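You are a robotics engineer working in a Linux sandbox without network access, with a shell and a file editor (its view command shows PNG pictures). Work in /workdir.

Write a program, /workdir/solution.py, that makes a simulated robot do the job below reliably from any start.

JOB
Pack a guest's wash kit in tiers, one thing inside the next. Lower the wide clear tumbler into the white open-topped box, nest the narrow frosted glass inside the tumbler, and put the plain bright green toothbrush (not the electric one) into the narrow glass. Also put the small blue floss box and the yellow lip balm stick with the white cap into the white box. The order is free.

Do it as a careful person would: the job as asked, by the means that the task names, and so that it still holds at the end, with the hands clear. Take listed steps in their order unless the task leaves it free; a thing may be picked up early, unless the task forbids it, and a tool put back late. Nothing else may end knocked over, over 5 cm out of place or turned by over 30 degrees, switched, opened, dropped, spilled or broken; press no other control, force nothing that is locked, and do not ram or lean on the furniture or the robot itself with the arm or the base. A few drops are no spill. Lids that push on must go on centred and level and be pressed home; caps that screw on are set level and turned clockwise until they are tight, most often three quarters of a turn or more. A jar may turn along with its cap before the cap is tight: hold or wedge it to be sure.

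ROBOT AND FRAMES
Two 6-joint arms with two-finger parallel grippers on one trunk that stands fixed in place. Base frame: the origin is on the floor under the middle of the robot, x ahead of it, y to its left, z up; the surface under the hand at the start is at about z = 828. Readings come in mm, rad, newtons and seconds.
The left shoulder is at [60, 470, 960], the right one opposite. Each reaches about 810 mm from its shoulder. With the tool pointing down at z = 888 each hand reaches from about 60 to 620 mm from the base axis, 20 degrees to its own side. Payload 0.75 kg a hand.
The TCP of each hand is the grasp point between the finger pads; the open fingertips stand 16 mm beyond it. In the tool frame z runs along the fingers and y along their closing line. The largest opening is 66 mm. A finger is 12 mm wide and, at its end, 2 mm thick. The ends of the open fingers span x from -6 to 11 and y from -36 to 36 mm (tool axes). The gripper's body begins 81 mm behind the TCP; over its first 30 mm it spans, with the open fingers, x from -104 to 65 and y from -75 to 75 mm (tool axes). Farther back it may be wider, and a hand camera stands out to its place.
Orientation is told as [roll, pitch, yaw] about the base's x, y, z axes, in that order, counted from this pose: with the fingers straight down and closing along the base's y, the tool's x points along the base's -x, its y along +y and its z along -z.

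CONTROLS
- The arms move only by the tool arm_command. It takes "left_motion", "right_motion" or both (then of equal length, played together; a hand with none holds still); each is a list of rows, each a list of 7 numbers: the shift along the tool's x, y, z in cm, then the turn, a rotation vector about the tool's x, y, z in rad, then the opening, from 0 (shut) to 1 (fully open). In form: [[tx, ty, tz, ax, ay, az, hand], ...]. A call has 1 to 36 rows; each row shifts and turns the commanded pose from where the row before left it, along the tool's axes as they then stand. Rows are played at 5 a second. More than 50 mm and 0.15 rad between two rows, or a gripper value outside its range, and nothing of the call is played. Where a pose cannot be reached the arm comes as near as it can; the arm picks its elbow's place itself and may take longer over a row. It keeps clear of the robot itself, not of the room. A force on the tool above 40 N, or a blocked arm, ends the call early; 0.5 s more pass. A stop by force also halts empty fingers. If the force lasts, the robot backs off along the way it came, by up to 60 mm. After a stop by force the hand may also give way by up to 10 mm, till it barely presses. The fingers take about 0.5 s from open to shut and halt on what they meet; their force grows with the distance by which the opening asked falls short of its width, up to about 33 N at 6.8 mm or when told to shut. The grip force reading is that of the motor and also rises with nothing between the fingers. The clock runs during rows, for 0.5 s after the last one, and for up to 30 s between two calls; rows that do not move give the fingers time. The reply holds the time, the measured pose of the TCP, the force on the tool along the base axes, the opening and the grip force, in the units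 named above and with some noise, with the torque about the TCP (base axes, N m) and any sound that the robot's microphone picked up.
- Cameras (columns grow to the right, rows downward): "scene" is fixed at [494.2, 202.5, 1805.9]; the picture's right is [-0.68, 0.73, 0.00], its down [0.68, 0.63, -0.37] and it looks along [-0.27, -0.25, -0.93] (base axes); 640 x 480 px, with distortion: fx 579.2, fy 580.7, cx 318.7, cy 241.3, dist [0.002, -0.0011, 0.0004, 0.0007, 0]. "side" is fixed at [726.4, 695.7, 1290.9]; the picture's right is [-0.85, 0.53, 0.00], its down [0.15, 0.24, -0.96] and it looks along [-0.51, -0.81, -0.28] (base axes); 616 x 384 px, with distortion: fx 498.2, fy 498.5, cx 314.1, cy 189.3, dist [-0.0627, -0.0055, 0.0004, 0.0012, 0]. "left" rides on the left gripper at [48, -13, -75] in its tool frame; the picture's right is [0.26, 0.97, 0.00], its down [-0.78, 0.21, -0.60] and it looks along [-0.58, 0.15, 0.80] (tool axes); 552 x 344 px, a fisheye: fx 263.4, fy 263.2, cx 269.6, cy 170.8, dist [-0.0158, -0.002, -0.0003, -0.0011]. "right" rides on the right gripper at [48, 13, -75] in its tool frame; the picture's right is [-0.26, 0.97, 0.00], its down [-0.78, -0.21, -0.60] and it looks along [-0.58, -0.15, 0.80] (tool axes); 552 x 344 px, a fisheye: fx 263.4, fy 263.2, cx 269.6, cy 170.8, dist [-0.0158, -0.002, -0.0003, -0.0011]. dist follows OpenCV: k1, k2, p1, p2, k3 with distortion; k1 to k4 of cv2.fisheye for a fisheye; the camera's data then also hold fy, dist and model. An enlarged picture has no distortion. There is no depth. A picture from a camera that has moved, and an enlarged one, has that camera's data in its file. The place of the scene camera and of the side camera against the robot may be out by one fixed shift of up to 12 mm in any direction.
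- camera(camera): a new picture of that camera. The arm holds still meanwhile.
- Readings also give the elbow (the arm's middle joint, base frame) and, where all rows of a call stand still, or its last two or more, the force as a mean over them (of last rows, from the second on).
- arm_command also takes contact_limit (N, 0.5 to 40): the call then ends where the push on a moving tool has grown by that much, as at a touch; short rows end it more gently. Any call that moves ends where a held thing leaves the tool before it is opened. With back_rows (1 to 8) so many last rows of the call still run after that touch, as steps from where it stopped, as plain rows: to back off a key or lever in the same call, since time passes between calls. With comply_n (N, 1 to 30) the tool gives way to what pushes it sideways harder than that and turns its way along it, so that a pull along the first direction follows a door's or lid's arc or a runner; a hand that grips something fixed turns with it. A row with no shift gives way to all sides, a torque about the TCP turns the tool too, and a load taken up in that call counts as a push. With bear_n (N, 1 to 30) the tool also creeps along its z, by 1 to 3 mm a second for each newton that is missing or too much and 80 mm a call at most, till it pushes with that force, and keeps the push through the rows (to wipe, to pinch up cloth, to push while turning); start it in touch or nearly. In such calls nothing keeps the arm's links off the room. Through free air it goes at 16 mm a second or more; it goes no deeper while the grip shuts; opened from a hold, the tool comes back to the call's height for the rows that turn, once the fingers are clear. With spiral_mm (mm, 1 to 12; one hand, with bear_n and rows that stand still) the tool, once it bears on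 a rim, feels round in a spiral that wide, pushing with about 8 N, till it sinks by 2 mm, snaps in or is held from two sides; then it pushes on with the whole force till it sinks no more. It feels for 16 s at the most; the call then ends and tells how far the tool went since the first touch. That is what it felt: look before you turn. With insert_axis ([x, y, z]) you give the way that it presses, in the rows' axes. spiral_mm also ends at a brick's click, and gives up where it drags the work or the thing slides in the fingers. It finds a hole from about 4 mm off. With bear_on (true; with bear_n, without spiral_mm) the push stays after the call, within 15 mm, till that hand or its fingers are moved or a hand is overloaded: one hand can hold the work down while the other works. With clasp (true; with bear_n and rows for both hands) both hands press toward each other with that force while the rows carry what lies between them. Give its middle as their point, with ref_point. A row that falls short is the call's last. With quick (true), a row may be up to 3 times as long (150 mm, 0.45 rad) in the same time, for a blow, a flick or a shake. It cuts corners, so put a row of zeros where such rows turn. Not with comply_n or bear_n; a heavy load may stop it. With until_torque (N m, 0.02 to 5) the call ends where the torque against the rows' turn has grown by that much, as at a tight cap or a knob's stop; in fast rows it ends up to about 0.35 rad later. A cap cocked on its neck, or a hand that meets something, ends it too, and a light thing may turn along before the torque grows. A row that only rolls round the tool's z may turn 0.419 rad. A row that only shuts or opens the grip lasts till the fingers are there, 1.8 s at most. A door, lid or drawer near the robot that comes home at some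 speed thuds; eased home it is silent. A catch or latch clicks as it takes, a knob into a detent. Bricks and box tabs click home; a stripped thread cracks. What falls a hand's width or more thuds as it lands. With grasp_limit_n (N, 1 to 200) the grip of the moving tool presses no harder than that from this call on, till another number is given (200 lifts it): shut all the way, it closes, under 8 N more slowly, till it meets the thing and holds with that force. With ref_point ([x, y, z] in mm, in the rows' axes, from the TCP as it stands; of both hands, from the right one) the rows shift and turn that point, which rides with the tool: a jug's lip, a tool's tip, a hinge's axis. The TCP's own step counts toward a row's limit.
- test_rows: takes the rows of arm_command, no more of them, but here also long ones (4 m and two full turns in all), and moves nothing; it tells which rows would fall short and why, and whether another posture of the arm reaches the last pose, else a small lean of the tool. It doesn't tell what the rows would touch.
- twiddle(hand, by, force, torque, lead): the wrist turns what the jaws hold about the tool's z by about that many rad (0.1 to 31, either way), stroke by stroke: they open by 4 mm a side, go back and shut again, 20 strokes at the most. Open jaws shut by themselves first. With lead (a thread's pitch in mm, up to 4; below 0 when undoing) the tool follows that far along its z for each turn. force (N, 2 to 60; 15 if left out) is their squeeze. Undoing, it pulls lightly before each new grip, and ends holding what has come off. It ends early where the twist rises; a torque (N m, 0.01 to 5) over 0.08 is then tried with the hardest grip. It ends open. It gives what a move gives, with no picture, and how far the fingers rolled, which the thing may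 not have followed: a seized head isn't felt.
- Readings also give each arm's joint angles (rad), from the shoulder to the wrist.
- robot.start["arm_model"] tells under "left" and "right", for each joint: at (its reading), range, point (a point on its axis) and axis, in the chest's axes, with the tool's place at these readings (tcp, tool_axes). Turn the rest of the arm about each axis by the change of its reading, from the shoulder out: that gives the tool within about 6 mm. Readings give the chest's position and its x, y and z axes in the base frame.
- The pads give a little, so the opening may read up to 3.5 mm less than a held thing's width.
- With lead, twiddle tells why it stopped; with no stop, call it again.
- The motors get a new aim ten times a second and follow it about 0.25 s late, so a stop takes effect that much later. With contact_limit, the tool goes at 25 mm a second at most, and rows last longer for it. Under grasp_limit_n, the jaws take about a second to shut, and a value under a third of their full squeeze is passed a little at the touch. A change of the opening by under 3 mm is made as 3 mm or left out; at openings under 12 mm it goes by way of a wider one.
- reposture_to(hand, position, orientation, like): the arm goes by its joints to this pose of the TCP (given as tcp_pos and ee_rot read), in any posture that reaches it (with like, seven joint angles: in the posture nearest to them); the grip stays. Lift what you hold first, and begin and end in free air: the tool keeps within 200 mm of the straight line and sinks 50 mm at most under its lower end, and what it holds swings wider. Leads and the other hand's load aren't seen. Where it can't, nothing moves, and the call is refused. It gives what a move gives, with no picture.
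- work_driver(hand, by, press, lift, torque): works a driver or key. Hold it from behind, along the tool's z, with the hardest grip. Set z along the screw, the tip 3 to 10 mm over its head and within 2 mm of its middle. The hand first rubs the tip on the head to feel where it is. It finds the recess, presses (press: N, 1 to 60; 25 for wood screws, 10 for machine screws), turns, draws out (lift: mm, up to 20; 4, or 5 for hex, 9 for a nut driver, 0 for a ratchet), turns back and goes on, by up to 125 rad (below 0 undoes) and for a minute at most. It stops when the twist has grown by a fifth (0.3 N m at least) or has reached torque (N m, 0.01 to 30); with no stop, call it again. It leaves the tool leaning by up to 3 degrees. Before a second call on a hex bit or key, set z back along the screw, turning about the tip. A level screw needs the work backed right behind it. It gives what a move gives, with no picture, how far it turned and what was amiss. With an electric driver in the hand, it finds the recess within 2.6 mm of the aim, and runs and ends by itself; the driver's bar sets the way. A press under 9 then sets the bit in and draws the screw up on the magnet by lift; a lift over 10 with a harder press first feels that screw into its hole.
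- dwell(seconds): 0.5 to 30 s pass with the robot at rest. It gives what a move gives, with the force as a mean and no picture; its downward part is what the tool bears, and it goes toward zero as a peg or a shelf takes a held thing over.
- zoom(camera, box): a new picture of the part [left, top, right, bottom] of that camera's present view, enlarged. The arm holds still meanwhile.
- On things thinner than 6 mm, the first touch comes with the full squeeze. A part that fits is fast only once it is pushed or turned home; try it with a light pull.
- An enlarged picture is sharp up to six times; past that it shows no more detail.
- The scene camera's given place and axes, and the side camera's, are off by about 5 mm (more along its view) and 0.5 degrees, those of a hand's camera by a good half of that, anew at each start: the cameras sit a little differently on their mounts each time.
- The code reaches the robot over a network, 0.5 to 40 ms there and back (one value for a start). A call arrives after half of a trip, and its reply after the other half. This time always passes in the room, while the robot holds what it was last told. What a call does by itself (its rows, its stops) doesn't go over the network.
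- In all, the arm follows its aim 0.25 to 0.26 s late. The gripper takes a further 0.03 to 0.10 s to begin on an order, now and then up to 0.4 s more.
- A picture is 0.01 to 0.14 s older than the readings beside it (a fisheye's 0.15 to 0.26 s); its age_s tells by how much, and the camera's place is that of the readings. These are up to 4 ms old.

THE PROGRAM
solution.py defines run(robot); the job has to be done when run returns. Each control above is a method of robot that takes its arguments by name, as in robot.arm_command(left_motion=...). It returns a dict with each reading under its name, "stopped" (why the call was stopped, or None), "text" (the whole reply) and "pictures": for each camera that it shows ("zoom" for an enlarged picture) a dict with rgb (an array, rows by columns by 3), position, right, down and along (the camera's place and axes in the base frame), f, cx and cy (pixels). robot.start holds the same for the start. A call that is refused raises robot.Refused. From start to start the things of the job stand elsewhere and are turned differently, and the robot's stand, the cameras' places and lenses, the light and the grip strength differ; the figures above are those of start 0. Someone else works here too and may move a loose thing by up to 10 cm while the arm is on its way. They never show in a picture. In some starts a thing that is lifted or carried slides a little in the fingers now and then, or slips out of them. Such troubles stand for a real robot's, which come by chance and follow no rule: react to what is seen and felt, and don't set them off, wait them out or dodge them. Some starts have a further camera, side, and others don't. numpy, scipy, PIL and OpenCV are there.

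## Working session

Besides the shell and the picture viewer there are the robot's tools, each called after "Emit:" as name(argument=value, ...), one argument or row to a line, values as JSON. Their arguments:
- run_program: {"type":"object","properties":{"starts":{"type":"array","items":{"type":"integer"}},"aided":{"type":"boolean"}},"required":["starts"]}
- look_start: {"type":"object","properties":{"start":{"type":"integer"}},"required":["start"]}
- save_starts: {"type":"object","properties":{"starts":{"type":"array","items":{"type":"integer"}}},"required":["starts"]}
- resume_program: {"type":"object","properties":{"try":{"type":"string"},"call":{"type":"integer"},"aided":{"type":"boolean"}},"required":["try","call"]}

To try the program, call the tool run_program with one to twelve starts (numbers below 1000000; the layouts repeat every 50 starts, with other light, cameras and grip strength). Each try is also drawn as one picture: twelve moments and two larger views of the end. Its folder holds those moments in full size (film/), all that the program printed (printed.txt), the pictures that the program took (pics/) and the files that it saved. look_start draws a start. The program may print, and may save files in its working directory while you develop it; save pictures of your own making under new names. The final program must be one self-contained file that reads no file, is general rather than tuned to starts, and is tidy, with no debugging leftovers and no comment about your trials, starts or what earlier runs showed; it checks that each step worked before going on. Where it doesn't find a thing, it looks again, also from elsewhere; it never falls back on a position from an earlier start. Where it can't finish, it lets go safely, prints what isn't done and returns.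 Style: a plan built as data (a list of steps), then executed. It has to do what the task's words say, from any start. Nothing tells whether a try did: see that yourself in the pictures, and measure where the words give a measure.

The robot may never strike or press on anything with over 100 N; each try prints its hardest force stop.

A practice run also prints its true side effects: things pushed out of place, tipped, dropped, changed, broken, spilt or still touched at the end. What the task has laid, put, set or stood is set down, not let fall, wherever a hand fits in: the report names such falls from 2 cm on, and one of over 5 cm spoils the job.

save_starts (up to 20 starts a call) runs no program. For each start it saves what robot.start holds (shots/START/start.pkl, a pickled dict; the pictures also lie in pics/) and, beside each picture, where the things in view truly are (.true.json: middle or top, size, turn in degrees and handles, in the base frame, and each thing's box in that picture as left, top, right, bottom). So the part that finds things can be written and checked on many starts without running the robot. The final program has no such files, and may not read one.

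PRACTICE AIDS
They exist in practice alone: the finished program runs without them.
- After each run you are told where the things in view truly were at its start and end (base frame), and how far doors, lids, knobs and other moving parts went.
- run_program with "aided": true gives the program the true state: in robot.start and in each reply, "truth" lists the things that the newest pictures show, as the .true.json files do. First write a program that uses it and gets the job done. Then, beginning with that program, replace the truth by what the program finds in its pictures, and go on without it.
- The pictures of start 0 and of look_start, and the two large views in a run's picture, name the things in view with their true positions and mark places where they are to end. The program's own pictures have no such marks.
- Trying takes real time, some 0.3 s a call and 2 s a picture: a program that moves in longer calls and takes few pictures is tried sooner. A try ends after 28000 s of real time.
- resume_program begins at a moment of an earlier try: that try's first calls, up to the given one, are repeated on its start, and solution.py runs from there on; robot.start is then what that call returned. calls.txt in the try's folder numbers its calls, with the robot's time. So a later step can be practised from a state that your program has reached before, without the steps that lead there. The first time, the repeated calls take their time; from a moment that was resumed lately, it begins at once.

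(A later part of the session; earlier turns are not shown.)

Emit:
run_program(
  starts=[40,41,42,43,44,45,46,47,48,49],
)

```text
start 40: the program ran to its end; ended at 684 s after 481 calls; force stops 0; side effects: none; picture: runs/043_start40/film.png
truly, at the start (base frame, mm): rinsing cup middle [551.0, 191.0, 874.0], turned -142.0 degrees; brush box middle [516.0, 11.0, 890.0], turned -177.0 degrees; toothbrush glass middle [654.0, -253.0, 881.0], turned -149.0 degrees; toothbrush middle [384.0, -70.0, 833.0], turned -90.0 degrees; floss box middle [393.0, 189.0, 853.0], turned -104.0 degrees; lip balm middle [430.0, -160.0, 856.0], turned -90.0 degrees; lip balm cap middle [430.0, -160.0, 881.0], turned -90.0 degrees
truly, at the end (base frame, mm): rinsing cup middle [479.0, 24.0, 878.0], turned 124.0 degrees; brush box middle [503.0, 33.0, 890.0], turned -158.0 degrees; toothbrush glass middle [477.0, 25.0, 897.0], turned -111.0 degrees; toothbrush middle [460.0, 31.0, 944.0], turned 162.0 degrees; floss box middle [549.0, 30.0, 857.0], turned 25.0 degrees; lip balm middle [554.0, 56.0, 860.0], turned 39.0 degrees; ultraviolet box start button middle [613.0, 340.0, 861.0], slid to -0.0 (shut 0.0, open 3.0)
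truly, parts that move: ultraviolet box start button slides from 0 (shut) to 3 (open) mm: -0 at the start, -0 to -0 on the way, -0 at the end; soap dispenser pump slides from 0 (shut) to 14 (open) mm: -0 at the start, -0 to -0 on the way, -0 at the end; ultraviolet box lid turns from 0 (shut) to 100 (open) degrees: -0 at the start, -0 to -0 on the way, -0 at the end; battery charger power switch turns from 0 (shut) to 12 (open) degrees: -0 at the start, -0 to -0 on the way, -0 at the end; battery tester test button slides from 0 (shut) to 3 (open) mm: -0 at the start, -0 to -0 on the way, -0 at the end; basin tap lever turns from 0 (shut) to 26 (open) degrees: -0 at the start, -0 to -0 on the way, -0 at the end; top vanity drawer slides from 0 (shut) to 350 (open) mm: 0 at the start, 0 to 0 on the way, 0 at the end; middle vanity drawer slides from 0 (shut) to 350 (open) mm: 0 at the start, 0 to 0 on the way, 0 at the end
Plan: set the tumbler aside; set the floss box aside; bring the white box within reach; put the tumbler into the white box; put the floss box into the white box; move the lip balm to where it is easier to take; put the lip balm into the white box; move the narrow glass to where it is easier to take; put the narrow glass into the tumbler; put the white box back; put the toothbrush into the narrow glass
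The wash kit is packed.

start 41: the program ran to its end; ended at 702 s after 453 calls; force stops 0; side effects: none; picture: runs/043_start41/film.png
truly, at the start (base frame, mm): rinsing cup middle [445.0, 250.0, 874.0], turned 168.0 degrees; brush box middle [455.0, 110.0, 890.0], turned -32.0 degrees; toothbrush glass middle [430.0, -225.0, 881.0], turned -14.0 degrees; toothbrush middle [334.0, -20.0, 833.0], turned -90.0 degrees; floss box middle [300.0, 131.0, 853.0], turned -172.0 degrees; lip balm middle [380.0, -110.0, 856.0], turned -90.0 degrees; lip balm cap middle [380.0, -110.0, 881.0], turned -90.0 degrees
truly, at the end (base frame, mm): rinsing cup middle [432.0, 123.0, 878.0], turned -2.0 degrees; brush box middle [455.0, 111.0, 890.0], turned -32.0 degrees; toothbrush glass middle [430.0, 120.0, 897.0], turned -36.0 degrees; toothbrush middle [424.0, 138.0, 944.0], turned 115.0 degrees; floss box middle [499.0, 105.0, 857.0], turned -31.0 degrees; lip balm middle [496.0, 85.0, 860.0], turned 13.0 degrees; ultraviolet box start button middle [563.0, 390.0, 861.0], slid to -0.0 (shut 0.0, open 3.0); ultraviolet box lid middle [634.0, 470.0, 885.0], turned to -0.0 degrees (shut 0.0, open 100.0); ultraviolet box middle [616.0, 470.0, 853.0], turned -90.0 degrees
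truly, parts that move: ultraviolet box start button slides from 0 (shut) to 3 (open) mm: -0 at the start, -0 to -0 on the way, -0 at the end; ultraviolet box lid turns from 0 (shut) to 100 (open) degrees: -0 at the start, -0 to -0 on the way, -0 at the end; basin tap lever turns from 0 (shut) to 26 (open) degrees: -0 at the start, -0 to -0 on the way, -0 at the end; soap dispenser pump slides from 0 (shut) to 14 (open) mm: -0 at the start, -0 to -0 on the way, -0 at the end; battery tester test button slides from 0 (shut) to 3 (open) mm: -0 at the start, -0 to -0 on the way, -0 at the end; battery charger power switch turns from 0 (shut) to 12 (open) degrees: -0 at the start, -0 to -0 on the way, -0 at the end; electric toothbrush power button slides from 0 (shut) to 3 (open) mm: -0 at the start, -0 to -0 on the way, -0 at the end
Plan: set the tumbler aside; bring the white box within reach; put the tumbler into the white box; put the floss box into the white box; move the lip balm to where it is easier to take; put the lip balm into the white box; move the narrow glass to where it is easier to take; put the narrow glass into the tumbler; put the white box back; put the toothbrush into the narrow glass
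The wash kit is packed.

start 42: the program ran to its end; ended at 676 s after 455 calls; force stops 0; side effects: none; picture: runs/043_start42/film.png
truly, at the start (base frame, mm): rinsing cup middle [470.0, 180.0, 874.0], turned 128.0 degrees; brush box middle [542.0, -155.0, 890.0], turned -163.0 degrees; toothbrush glass middle [614.0, -286.0, 881.0], turned 164.0 degrees; toothbrush middle [334.0, -120.0, 833.0], turned -90.0 degrees; floss box middle [350.0, 163.0, 853.0], turned -155.0 degrees; lip balm middle [380.0, -210.0, 856.0], turned -90.0 degrees; lip balm cap middle [380.0, -210.0, 881.0], turned -90.0 degrees; cleaning sponge middle [600.0, 140.0, 843.0]
truly, at the end (base frame, mm): rinsing cup middle [567.0, -149.0, 878.0], turned 108.0 degrees; brush box middle [541.0, -155.0, 890.0], turned -163.0 degrees; toothbrush glass middle [568.0, -147.0, 897.0], turned 108.0 degrees; toothbrush middle [568.0, -129.0, 942.0], turned 86.0 degrees; floss box middle [506.0, -188.0, 857.0], turned 17.0 degrees; lip balm middle [495.0, -168.0, 860.0], turned 131.0 degrees; ultraviolet box start button middle [563.0, 290.0, 861.0], slid to -0.0 (shut 0.0, open 3.0); ultraviolet box lid middle [634.0, 370.0, 885.0], turned to -0.0 degrees (shut 0.0, open 100.0); lip balm cap middle [495.0, -168.0, 885.0], turned 131.0 degrees; ultraviolet box middle [616.0, 370.0, 853.0], turned -90.0 degrees
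truly, parts that move: ultraviolet box start button slides from 0 (shut) to 3 (open) mm: -0 at the start, -0 to -0 on the way, -0 at the end; ultraviolet box lid turns from 0 (shut) to 100 (open) degrees: -0 at the start, -0 to -0 on the way, -0 at the end; soap dispenser pump slides from 0 (shut) to 14 (open) mm: -0 at the start, -0 to -0 on the way, -0 at the end; battery tester test button slides from 0 (shut) to 3 (open) mm: -0 at the start, -0 to -0 on the way, -0 at the end; basin tap lever turns from 0 (shut) to 26 (open) degrees: -0 at the start, -0 to -0 on the way, -0 at the end; top vanity drawer slides from 0 (shut) to 350 (open) mm: 0 at the start, 0 to 0 on the way, 0 at the end; middle vanity drawer slides from 0 (shut) to 350 (open) mm: 0 at the start, 0 to 0 on the way, 0 at the end
Plan: bring the white box within reach; move the tumbler to where it is easier to take; put the tumbler into the white box; move the floss box to where it is easier to take; put the floss box into the white box; put the lip balm into the white box; put the narrow glass into the tumbler; put the white box back; put the toothbrush into the narrow glass
Trouble: the right arm stopped in row 10 (right hand): the held thing left the tool; the commanded pose is now the measured one
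Plan: put the tumbler into the white box; move the floss box to where it is easier to take; put the floss box into the white box; put the lip balm into the white box; put the narrow glass into the tumbler; put the white box back; put the toothbrush into the narrow glass
Trouble: the right arm stopped in row 6 (right hand): the held thing left the tool; the commanded pose is now the measured one
Plan: put the toothbrush into the narrow glass
The wash kit is packed.

start 43: the program ran to its end; ended at 690 s after 498 calls; force stops 0; side effects: none; picture: runs/043_start43/film.png
truly, at the start (base frame, mm): rinsing cup middle [526.0, 242.0, 874.0], turned 30.0 degrees; brush box middle [610.0, 85.0, 890.0], turned -45.0 degrees; toothbrush glass middle [609.0, -116.0, 881.0], turned 104.0 degrees; toothbrush middle [384.0, -20.0, 833.0], turned -90.0 degrees; floss box middle [444.0, 214.0, 853.0], turned 106.0 degrees; lip balm middle [430.0, -110.0, 856.0], turned -90.0 degrees; lip balm cap middle [430.0, -110.0, 881.0], turned -90.0 degrees
truly, at the end (base frame, mm): rinsing cup middle [618.0, 80.0, 878.0], turned 47.0 degrees; brush box middle [599.0, 99.0, 890.0], turned -45.0 degrees; toothbrush glass middle [616.0, 79.0, 897.0], turned 112.0 degrees; toothbrush middle [617.0, 85.0, 946.0], turned 72.0 degrees; floss box middle [554.0, 113.0, 857.0], turned 134.0 degrees; lip balm middle [560.0, 138.0, 860.0], turned 139.0 degrees; ultraviolet box start button middle [613.0, 390.0, 861.0], slid to -0.0 (shut 0.0, open 3.0)
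truly, parts that move: ultraviolet box start button slides from 0 (shut) to 3 (open) mm: -0 at the start, -0 to -0 on the way, -0 at the end; soap dispenser pump slides from 0 (shut) to 14 (open) mm: -0 at the start, -0 to -0 on the way, -0 at the end; ultraviolet box lid turns from 0 (shut) to 100 (open) degrees: -0 at the start, -0 to -0 on the way, -0 at the end; top vanity drawer slides from 0 (shut) to 350 (open) mm: 0 at the start, 0 to 0 on the way, 0 at the end; battery tester test button slides from 0 (shut) to 3 (open) mm: -0 at the start, -0 to -0 on the way, -0 at the end; middle vanity drawer slides from 0 (shut) to 350 (open) mm: 0 at the start, 0 to 0 on the way, 0 at the end; basin tap lever turns from 0 (shut) to 26 (open) degrees: -0 at the start, -0 to -0 on the way, -0 at the end
Plan: set the tumbler aside; set the floss box aside; bring the white box within reach; put the tumbler into the white box; put the floss box into the white box; move the lip balm to where it is easier to take; put the lip balm into the white box; move the narrow glass to where it is easier to take; put the narrow glass into the tumbler; put the white box back; put the toothbrush into the narrow glass
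The wash kit is packed.

start 44: the program ran to its end; ended at 597 s after 405 calls; force stops 0; side effects: none; picture: runs/043_start44/film.png
truly, at the start (base frame, mm): rinsing cup middle [407.0, 149.0, 874.0], turned -17.0 degrees; brush box middle [530.0, -116.0, 890.0], turned 179.0 degrees; toothbrush glass middle [564.0, -274.0, 881.0], turned 16.0 degrees; toothbrush middle [334.0, -120.0, 833.0], turned -90.0 degrees; floss box middle [423.0, 4.0, 853.0], turned 60.0 degrees; lip balm middle [380.0, -210.0, 856.0], turned -90.0 degrees; lip balm cap middle [380.0, -210.0, 881.0], turned -90.0 degrees; cleaning sponge middle [600.0, 140.0, 843.0]
truly, at the end (base frame, mm): rinsing cup middle [557.0, -120.0, 878.0], turned -125.0 degrees; brush box middle [531.0, -115.0, 890.0], turned 180.0 degrees; toothbrush glass middle [560.0, -122.0, 897.0], turned -33.0 degrees; toothbrush middle [566.0, -105.0, 943.0], turned 81.0 degrees; floss box middle [490.0, -139.0, 857.0], turned 180.0 degrees; lip balm middle [483.0, -118.0, 860.0], turned 112.0 degrees; battery tester test button middle [596.0, 566.0, 851.0], slid to -0.0 (shut 0.0, open 3.0); ultraviolet box start button middle [563.0, 290.0, 861.0], slid to -0.0 (shut 0.0, open 3.0); rechargeable battery middle [580.0, 650.0, 853.0], turned -80.0 degrees; ultraviolet box lid middle [634.0, 370.0, 885.0], turned to -0.0 degrees (shut 0.0, open 100.0); ultraviolet box middle [616.0, 370.0, 853.0], turned -90.0 degrees
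truly, parts that move: battery tester test button slides from 0 (shut) to 3 (open) mm: -0 at the start, -0 to -0 on the way, -0 at the end; ultraviolet box start button slides from 0 (shut) to 3 (open) mm: -0 at the start, -0 to -0 on the way, -0 at the end; ultraviolet box lid turns from 0 (shut) to 100 (open) degrees: -0 at the start, -0 to -0 on the way, -0 at the end; soap dispenser pump slides from 0 (shut) to 14 (open) mm: -0 at the start, -0 to -0 on the way, -0 at the end; top vanity drawer slides from 0 (shut) to 350 (open) mm: 0 at the start, 0 to 0 on the way, 0 at the end; middle vanity drawer slides from 0 (shut) to 350 (open) mm: 0 at the start, 0 to 0 on the way, 0 at the end
Plan: bring the white box within reach; move the tumbler to where it is easier to take; put the tumbler into the white box; move the floss box to where it is easier to take; put the floss box into the white box; put the lip balm into the white box; put the narrow glass into the tumbler; put the white box back; put the toothbrush into the narrow glass
The wash kit is packed.

start 45: the program ran to its end; ended at 636 s after 434 calls; force stops 0; side effects: none; picture: runs/043_start45/film.png
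truly, at the start (base frame, mm): rinsing cup middle [310.0, 242.0, 874.0], turned 85.0 degrees; brush box middle [474.0, 110.0, 890.0], turned 114.0 degrees; toothbrush glass middle [479.0, -158.0, 881.0], turned -23.0 degrees; toothbrush middle [334.0, -20.0, 833.0], turned -90.0 degrees; floss box middle [413.0, 248.0, 853.0], turned -47.0 degrees; lip balm middle [380.0, -110.0, 856.0], turned -90.0 degrees; lip balm cap middle [380.0, -110.0, 881.0], turned -90.0 degrees; soap dispenser pump middle [688.0, 270.0, 988.0], slid to -0.0 (shut 0.0, open 14.0); cleaning sponge middle [600.0, 240.0, 843.0]
truly, at the end (base frame, mm): rinsing cup middle [479.0, 86.0, 878.0], turned -54.0 degrees; brush box middle [470.0, 113.0, 890.0], turned 114.0 degrees; toothbrush glass middle [479.0, 85.0, 897.0], turned 31.0 degrees; toothbrush middle [465.0, 88.0, 944.0], turned 98.0 degrees; floss box middle [432.0, 142.0, 857.0], turned -68.0 degrees; lip balm middle [456.0, 137.0, 860.0], turned -112.0 degrees; ultraviolet box start button middle [563.0, 390.0, 861.0], slid to -0.0 (shut 0.0, open 3.0); ultraviolet box lid middle [634.0, 470.0, 885.0], turned to -0.0 degrees (shut 0.0, open 100.0); ultraviolet box middle [616.0, 470.0, 853.0], turned -90.0 degrees; basin tap lever middle [725.0, -575.0, 1027.0], turned to -0.0 degrees (shut 0.0, open 26.0); battery tester test button middle [596.0, 666.0, 851.0], slid to -0.0 (shut 0.0, open 3.0)
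truly, parts that move: soap dispenser pump slides from 0 (shut) to 14 (open) mm: -0 at the start, -0 to -0 on the way, -0 at the end; ultraviolet box start button slides from 0 (shut) to 3 (open) mm: -0 at the start, -0 to -0 on the way, -0 at the end; ultraviolet box lid turns from 0 (shut) to 100 (open) degrees: -0 at the start, -0 to -0 on the way, -0 at the end; basin tap lever turns from 0 (shut) to 26 (open) degrees: -0 at the start, -0 to -0 on the way, -0 at the end; middle vanity drawer slides from 0 (shut) to 350 (open) mm: 0 at the start, 0 to 0 on the way, 0 at the end; battery tester test button slides from 0 (shut) to 3 (open) mm: -0 at the start, -0 to -0 on the way, -0 at the end
Plan: bring the white box within reach; put the tumbler into the white box; move the floss box to where it is easier to take; put the floss box into the white box; move the lip balm to where it is easier to take; put the lip balm into the white box; move the narrow glass to where it is easier to take; put the narrow glass into the tumbler; put the white box back; put the toothbrush into the narrow glass
Trouble: the white box is not where it was
Plan: put the tumbler into the white box; put the floss box into the white box; move the lip balm to where it is easier to take; put the lip balm into the white box; put the white box back; move the narrow glass to where it is easier to take; put the narrow glass into the tumbler; put the toothbrush into the narrow glass
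The wash kit is packed.

start 46: the program ran to its end; ended at 652 s after 446 calls; force stops 0; side effects: none; picture: runs/043_start46/film.png
truly, at the start (base frame, mm): rinsing cup middle [317.0, 248.0, 874.0], turned -83.0 degrees; brush box middle [557.0, 26.0, 890.0], turned -53.0 degrees; toothbrush glass middle [522.0, -231.0, 881.0], turned -136.0 degrees; toothbrush middle [334.0, -70.0, 833.0], turned -90.0 degrees; floss box middle [436.0, 156.0, 853.0], turned -13.0 degrees; lip balm middle [380.0, -160.0, 856.0], turned -90.0 degrees; lip balm cap middle [380.0, -160.0, 881.0], turned -90.0 degrees
truly, at the end (base frame, mm): rinsing cup middle [560.0, 18.0, 878.0], turned -38.0 degrees; brush box middle [544.0, 37.0, 890.0], turned -53.0 degrees; toothbrush glass middle [561.0, 18.0, 897.0], turned 21.0 degrees; toothbrush middle [558.0, 18.0, 946.0], turned 155.0 degrees; floss box middle [536.0, 85.0, 857.0], turned -53.0 degrees; lip balm middle [510.0, 82.0, 860.0], turned 144.0 degrees
truly, parts that move: ultraviolet box start button slides from 0 (shut) to 3 (open) mm: -0 at the start, -0 to -0 on the way, -0 at the end; ultraviolet box lid turns from 0 (shut) to 100 (open) degrees: -0 at the start, -0 to -0 on the way, -0 at the end; soap dispenser pump slides from 0 (shut) to 14 (open) mm: -0 at the start, -0 to -0 on the way, -0 at the end; battery tester test button slides from 0 (shut) to 3 (open) mm: -0 at the start, -0 to -0 on the way, -0 at the end; battery charger power switch turns from 0 (shut) to 12 (open) degrees: -0 at the start, -0 to -0 on the way, -0 at the end; basin tap lever turns from 0 (shut) to 26 (open) degrees: -0 at the start, -0 to -0 on the way, -0 at the end; middle vanity drawer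 slides from 0 (shut) to 350 (open) mm: 0 at the start, 0 to 0 on the way, 0 at the end; top vanity drawer slides from 0 (shut) to 350 (open) mm: 0 at the start, 0 to 0 on the way, 0 at the end
Plan: set the floss box aside; bring the white box within reach; put the tumbler into the white box; put the floss box into the white box; move the lip balm to where it is easier to take; put the lip balm into the white box; move the narrow glass to where it is easier to take; put the narrow glass into the tumbler; put the white box back; put the toothbrush into the narrow glass
The wash kit is packed.

start 47: the program ran to its end; ended at 567 s after 345 calls; force stops 0; side effects: none; picture: runs/043_start47/film.png
truly, at the start (base frame, mm): rinsing cup middle [461.0, 146.0, 874.0], turned 84.0 degrees; brush box middle [574.0, -14.0, 890.0], turned 108.0 degrees; toothbrush glass middle [480.0, -170.0, 881.0], turned -161.0 degrees; toothbrush middle [334.0, -120.0, 833.0], turned -90.0 degrees; floss box middle [313.0, 54.0, 853.0], turned 75.0 degrees; lip balm middle [380.0, -210.0, 856.0], turned -90.0 degrees; lip balm cap middle [380.0, -210.0, 881.0], turned -90.0 degrees; cleaning sponge middle [600.0, 140.0, 843.0]; soap dispenser pump middle [688.0, 170.0, 988.0], slid to -0.0 (shut 0.0, open 14.0)
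truly, at the end (base frame, mm): rinsing cup middle [379.0, 400.0, 866.0], turned 46.0 degrees; brush box middle [564.0, 1.0, 890.0], turned 108.0 degrees; toothbrush glass middle [480.0, -170.0, 881.0], turned -161.0 degrees; toothbrush middle [334.0, -120.0, 833.0], turned -90.0 degrees; floss box middle [532.0, 35.0, 857.0], turned 108.0 degrees; lip balm middle [548.0, 46.0, 860.0], turned -163.0 degrees; ultraviolet box start button middle [563.0, 290.0, 861.0], slid to -0.0 (shut 0.0, open 3.0); ultraviolet box lid middle [634.0, 370.0, 885.0], turned to -0.0 degrees (shut 0.0, open 100.0); ultraviolet box middle [616.0, 370.0, 853.0], turned -90.0 degrees
truly, parts that move: soap dispenser pump slides from 0 (shut) to 14 (open) mm: -0 at the start, -0 to -0 on the way, -0 at the end; ultraviolet box start button slides from 0 (shut) to 3 (open) mm: -0 at the start, -0 to -0 on the way, -0 at the end; ultraviolet box lid turns from 0 (shut) to 100 (open) degrees: -0 at the start, -0 to -0 on the way, -0 at the end; battery tester test button slides from 0 (shut) to 3 (open) mm: -0 at the start, -0 to -0 on the way, -0 at the end; battery charger power switch turns from 0 (shut) to 12 (open) degrees: -0 at the start, -0 to -0 on the way, -0 at the end
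Plan: set the tumbler aside; bring the white box within reach; put the tumbler into the white box; put the floss box into the white box; move the lip balm to where it is easier to take; put the lip balm into the white box; move the narrow glass to where it is easier to take; put the narrow glass into the tumbler; put the white box back; put the toothbrush into the narrow glass
Trouble: the left arm stopped in row 21 (left hand): the held thing left the tool; the commanded pose is now the measured one
Plan: bring the white box within reach; put the tumbler into the white box; put the floss box into the white box; move the lip balm to where it is easier to take; put the lip balm into the white box; move the narrow glass to where it is easier to take; put the narrow glass into the tumbler; put the white box back; put the toothbrush into the narrow glass
Trouble: the left arm stopped in row 10 (left hand): the held thing left the tool; the commanded pose is now the measured one
Trouble: not found: tumbler
Plan: put the floss box into the white box; move the lip balm to where it is easier to take; put the lip balm into the white box; put the white box back
Plan: 
Not done: put the tumbler into the white box; put the narrow glass into the tumbler; put the toothbrush into the narrow glass

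start 48: the program ran to its end; ended at 775 s after 520 calls; force stops 2, the hardest at 40 N; side effects: none; picture: runs/043_start48/film.png
truly, at the start (base frame, mm): rinsing cup middle [456.0, 128.0, 874.0], turned -169.0 degrees; brush box middle [591.0, 11.0, 890.0], turned -92.0 degrees; toothbrush glass middle [562.0, -110.0, 881.0], turned 100.0 degrees; toothbrush middle [334.0, -70.0, 833.0], turned -90.0 degrees; floss box middle [412.0, 12.0, 853.0], turned 64.0 degrees; lip balm middle [380.0, -160.0, 856.0], turned -90.0 degrees; lip balm cap middle [380.0, -160.0, 881.0], turned -90.0 degrees; cleaning sponge middle [600.0, 190.0, 843.0]
truly, at the end (base frame, mm): rinsing cup middle [564.0, -3.0, 878.0], turned 115.0 degrees; brush box middle [567.0, 28.0, 890.0], turned -91.0 degrees; toothbrush glass middle [565.0, -4.0, 897.0], turned 15.0 degrees; toothbrush middle [554.0, -15.0, 945.0], turned 159.0 degrees; floss box middle [548.0, 71.0, 857.0], turned 89.0 degrees; lip balm middle [566.0, 76.0, 860.0], turned 90.0 degrees; ultraviolet box start button middle [563.0, 340.0, 861.0], slid to -0.0 (shut 0.0, open 3.0); ultraviolet box lid middle [634.0, 420.0, 885.0], turned to -0.0 degrees (shut 0.0, open 100.0); ultraviolet box middle [616.0, 420.0, 853.0], turned -90.0 degrees
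truly, parts that move: ultraviolet box start button slides from 0 (shut) to 3 (open) mm: -0 at the start, -0 to -0 on the way, -0 at the end; ultraviolet box lid turns from 0 (shut) to 100 (open) degrees: -0 at the start, -0 to -0 on the way, -0 at the end; soap dispenser pump slides from 0 (shut) to 14 (open) mm: -0 at the start, -0 to -0 on the way, -0 at the end; battery tester test button slides from 0 (shut) to 3 (open) mm: -0 at the start, -0 to -0 on the way, -0 at the end; top vanity drawer slides from 0 (shut) to 350 (open) mm: 0 at the start, 0 to 0 on the way, 0 at the end; top right bench drawer slides from 0 (shut) to 380 (open) mm: 0 at the start, 0 to 0 on the way, 0 at the end; battery charger power switch turns from 0 (shut) to 12 (open) degrees: -0 at the start, -0 to -0 on the way, -0 at the end; middle vanity drawer slides from 0 (shut) to 350 (open) mm: 0 at the start, 0 to 0 on the way, 0 at the end
Plan: set the tumbler aside; bring the white box within reach; put the tumbler into the white box; move the floss box to where it is easier to take; put the floss box into the white box; move the lip balm to where it is easier to take; put the lip balm into the white box; move the narrow glass to where it is easier to take; put the narrow glass into the tumbler; put the white box back; put the toothbrush into the narrow glass
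Trouble: the left arm stopped in row 5 (left hand): the force on the tool passed its limit at 40 N (the readings are from after the stop); the commanded pose is now the measured one
Trouble: the left arm stopped in row 5 (left hand): the force on the tool passed its limit at 40 N (the readings are from after the stop); the commanded pose is now the measured one
Plan: put the tumbler into the white box; move the floss box to where it is easier to take; put the floss box into the white box; move the lip balm to where it is easier to take; put the lip balm into the white box; move the narrow glass to where it is easier to take; put the narrow glass into the tumbler; put the white box back; put the toothbrush into the narrow glass
Trouble: the toothbrush is not where it was
Plan: put the toothbrush into the narrow glass
The wash kit is packed.

start 49: the program ran to its end; ended at 553 s after 387 calls; force stops 0; side effects: none; picture: runs/043_start49/film.png
truly, at the start (base frame, mm): rinsing cup middle [383.0, 150.0, 874.0], turned -108.0 degrees; brush box middle [469.0, -54.0, 890.0], turned 116.0 degrees; toothbrush glass middle [343.0, -274.0, 881.0], turned 163.0 degrees; toothbrush middle [284.0, -120.0, 833.0], turned -90.0 degrees; floss box middle [237.0, -73.0, 853.0], turned -5.0 degrees; lip balm middle [330.0, -210.0, 856.0], turned -90.0 degrees; lip balm cap middle [330.0, -210.0, 881.0], turned -90.0 degrees; soap dispenser pump middle [638.0, 170.0, 988.0], slid to -0.0 (shut 0.0, open 14.0); cleaning sponge middle [550.0, 140.0, 843.0]; ultraviolet box start button middle [513.0, 290.0, 861.0], slid to -0.0 (shut 0.0, open 3.0)
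truly, at the end (base frame, mm): rinsing cup middle [485.0, -73.0, 878.0], turned 123.0 degrees; brush box middle [470.0, -53.0, 890.0], turned 125.0 degrees; toothbrush glass middle [484.0, -71.0, 897.0], turned 165.0 degrees; toothbrush middle [486.0, -52.0, 945.0], turned 92.0 degrees; floss box middle [462.0, -5.0, 857.0], turned 127.0 degrees; lip balm middle [441.0, -11.0, 860.0], turned 80.0 degrees; battery tester test button middle [546.0, 566.0, 851.0], slid to -0.0 (shut 0.0, open 3.0); ultraviolet box lid middle [584.0, 370.0, 885.0], turned to -0.0 degrees (shut 0.0, open 100.0); ultraviolet box start button middle [513.0, 290.0, 861.0], slid to -0.0 (shut 0.0, open 3.0); rechargeable battery middle [530.0, 650.0, 853.0], turned -80.0 degrees; ultraviolet box middle [566.0, 370.0, 853.0], turned -90.0 degrees; battery tester middle [580.0, 570.0, 848.0], turned -84.0 degrees; basin tap lever middle [675.0, -675.0, 1027.0], turned to -0.0 degrees (shut 0.0, open 26.0)
truly, parts that move: soap dispenser pump slides from 0 (shut) to 14 (open) mm: -0 at the start, -0 to -0 on the way, -0 at the end; ultraviolet box start button slides from 0 (shut) to 3 (open) mm: -0 at the start, -0 to -0 on the way, -0 at the end; battery tester test button slides from 0 (shut) to 3 (open) mm: -0 at the start, -0 to -0 on the way, -0 at the end; ultraviolet box lid turns from 0 (shut) to 100 (open) degrees: -0 at the start, -0 to -0 on the way, -0 at the end; basin tap lever turns from 0 (shut) to 26 (open) degrees: -0 at the start, -0 to -0 on the way, -0 at the end; top vanity drawer slides from 0 (shut) to 350 (open) mm: 0 at the start, 0 to 0 on the way, 0 at the end
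Plan: bring the white box within reach; move the tumbler to where it is easier to take; put the tumbler into the white box; put the floss box into the white box; put the lip balm into the white box; put the narrow glass into the tumbler; put the white box back; put the toothbrush into the narrow glass
The wash kit is packed.
```

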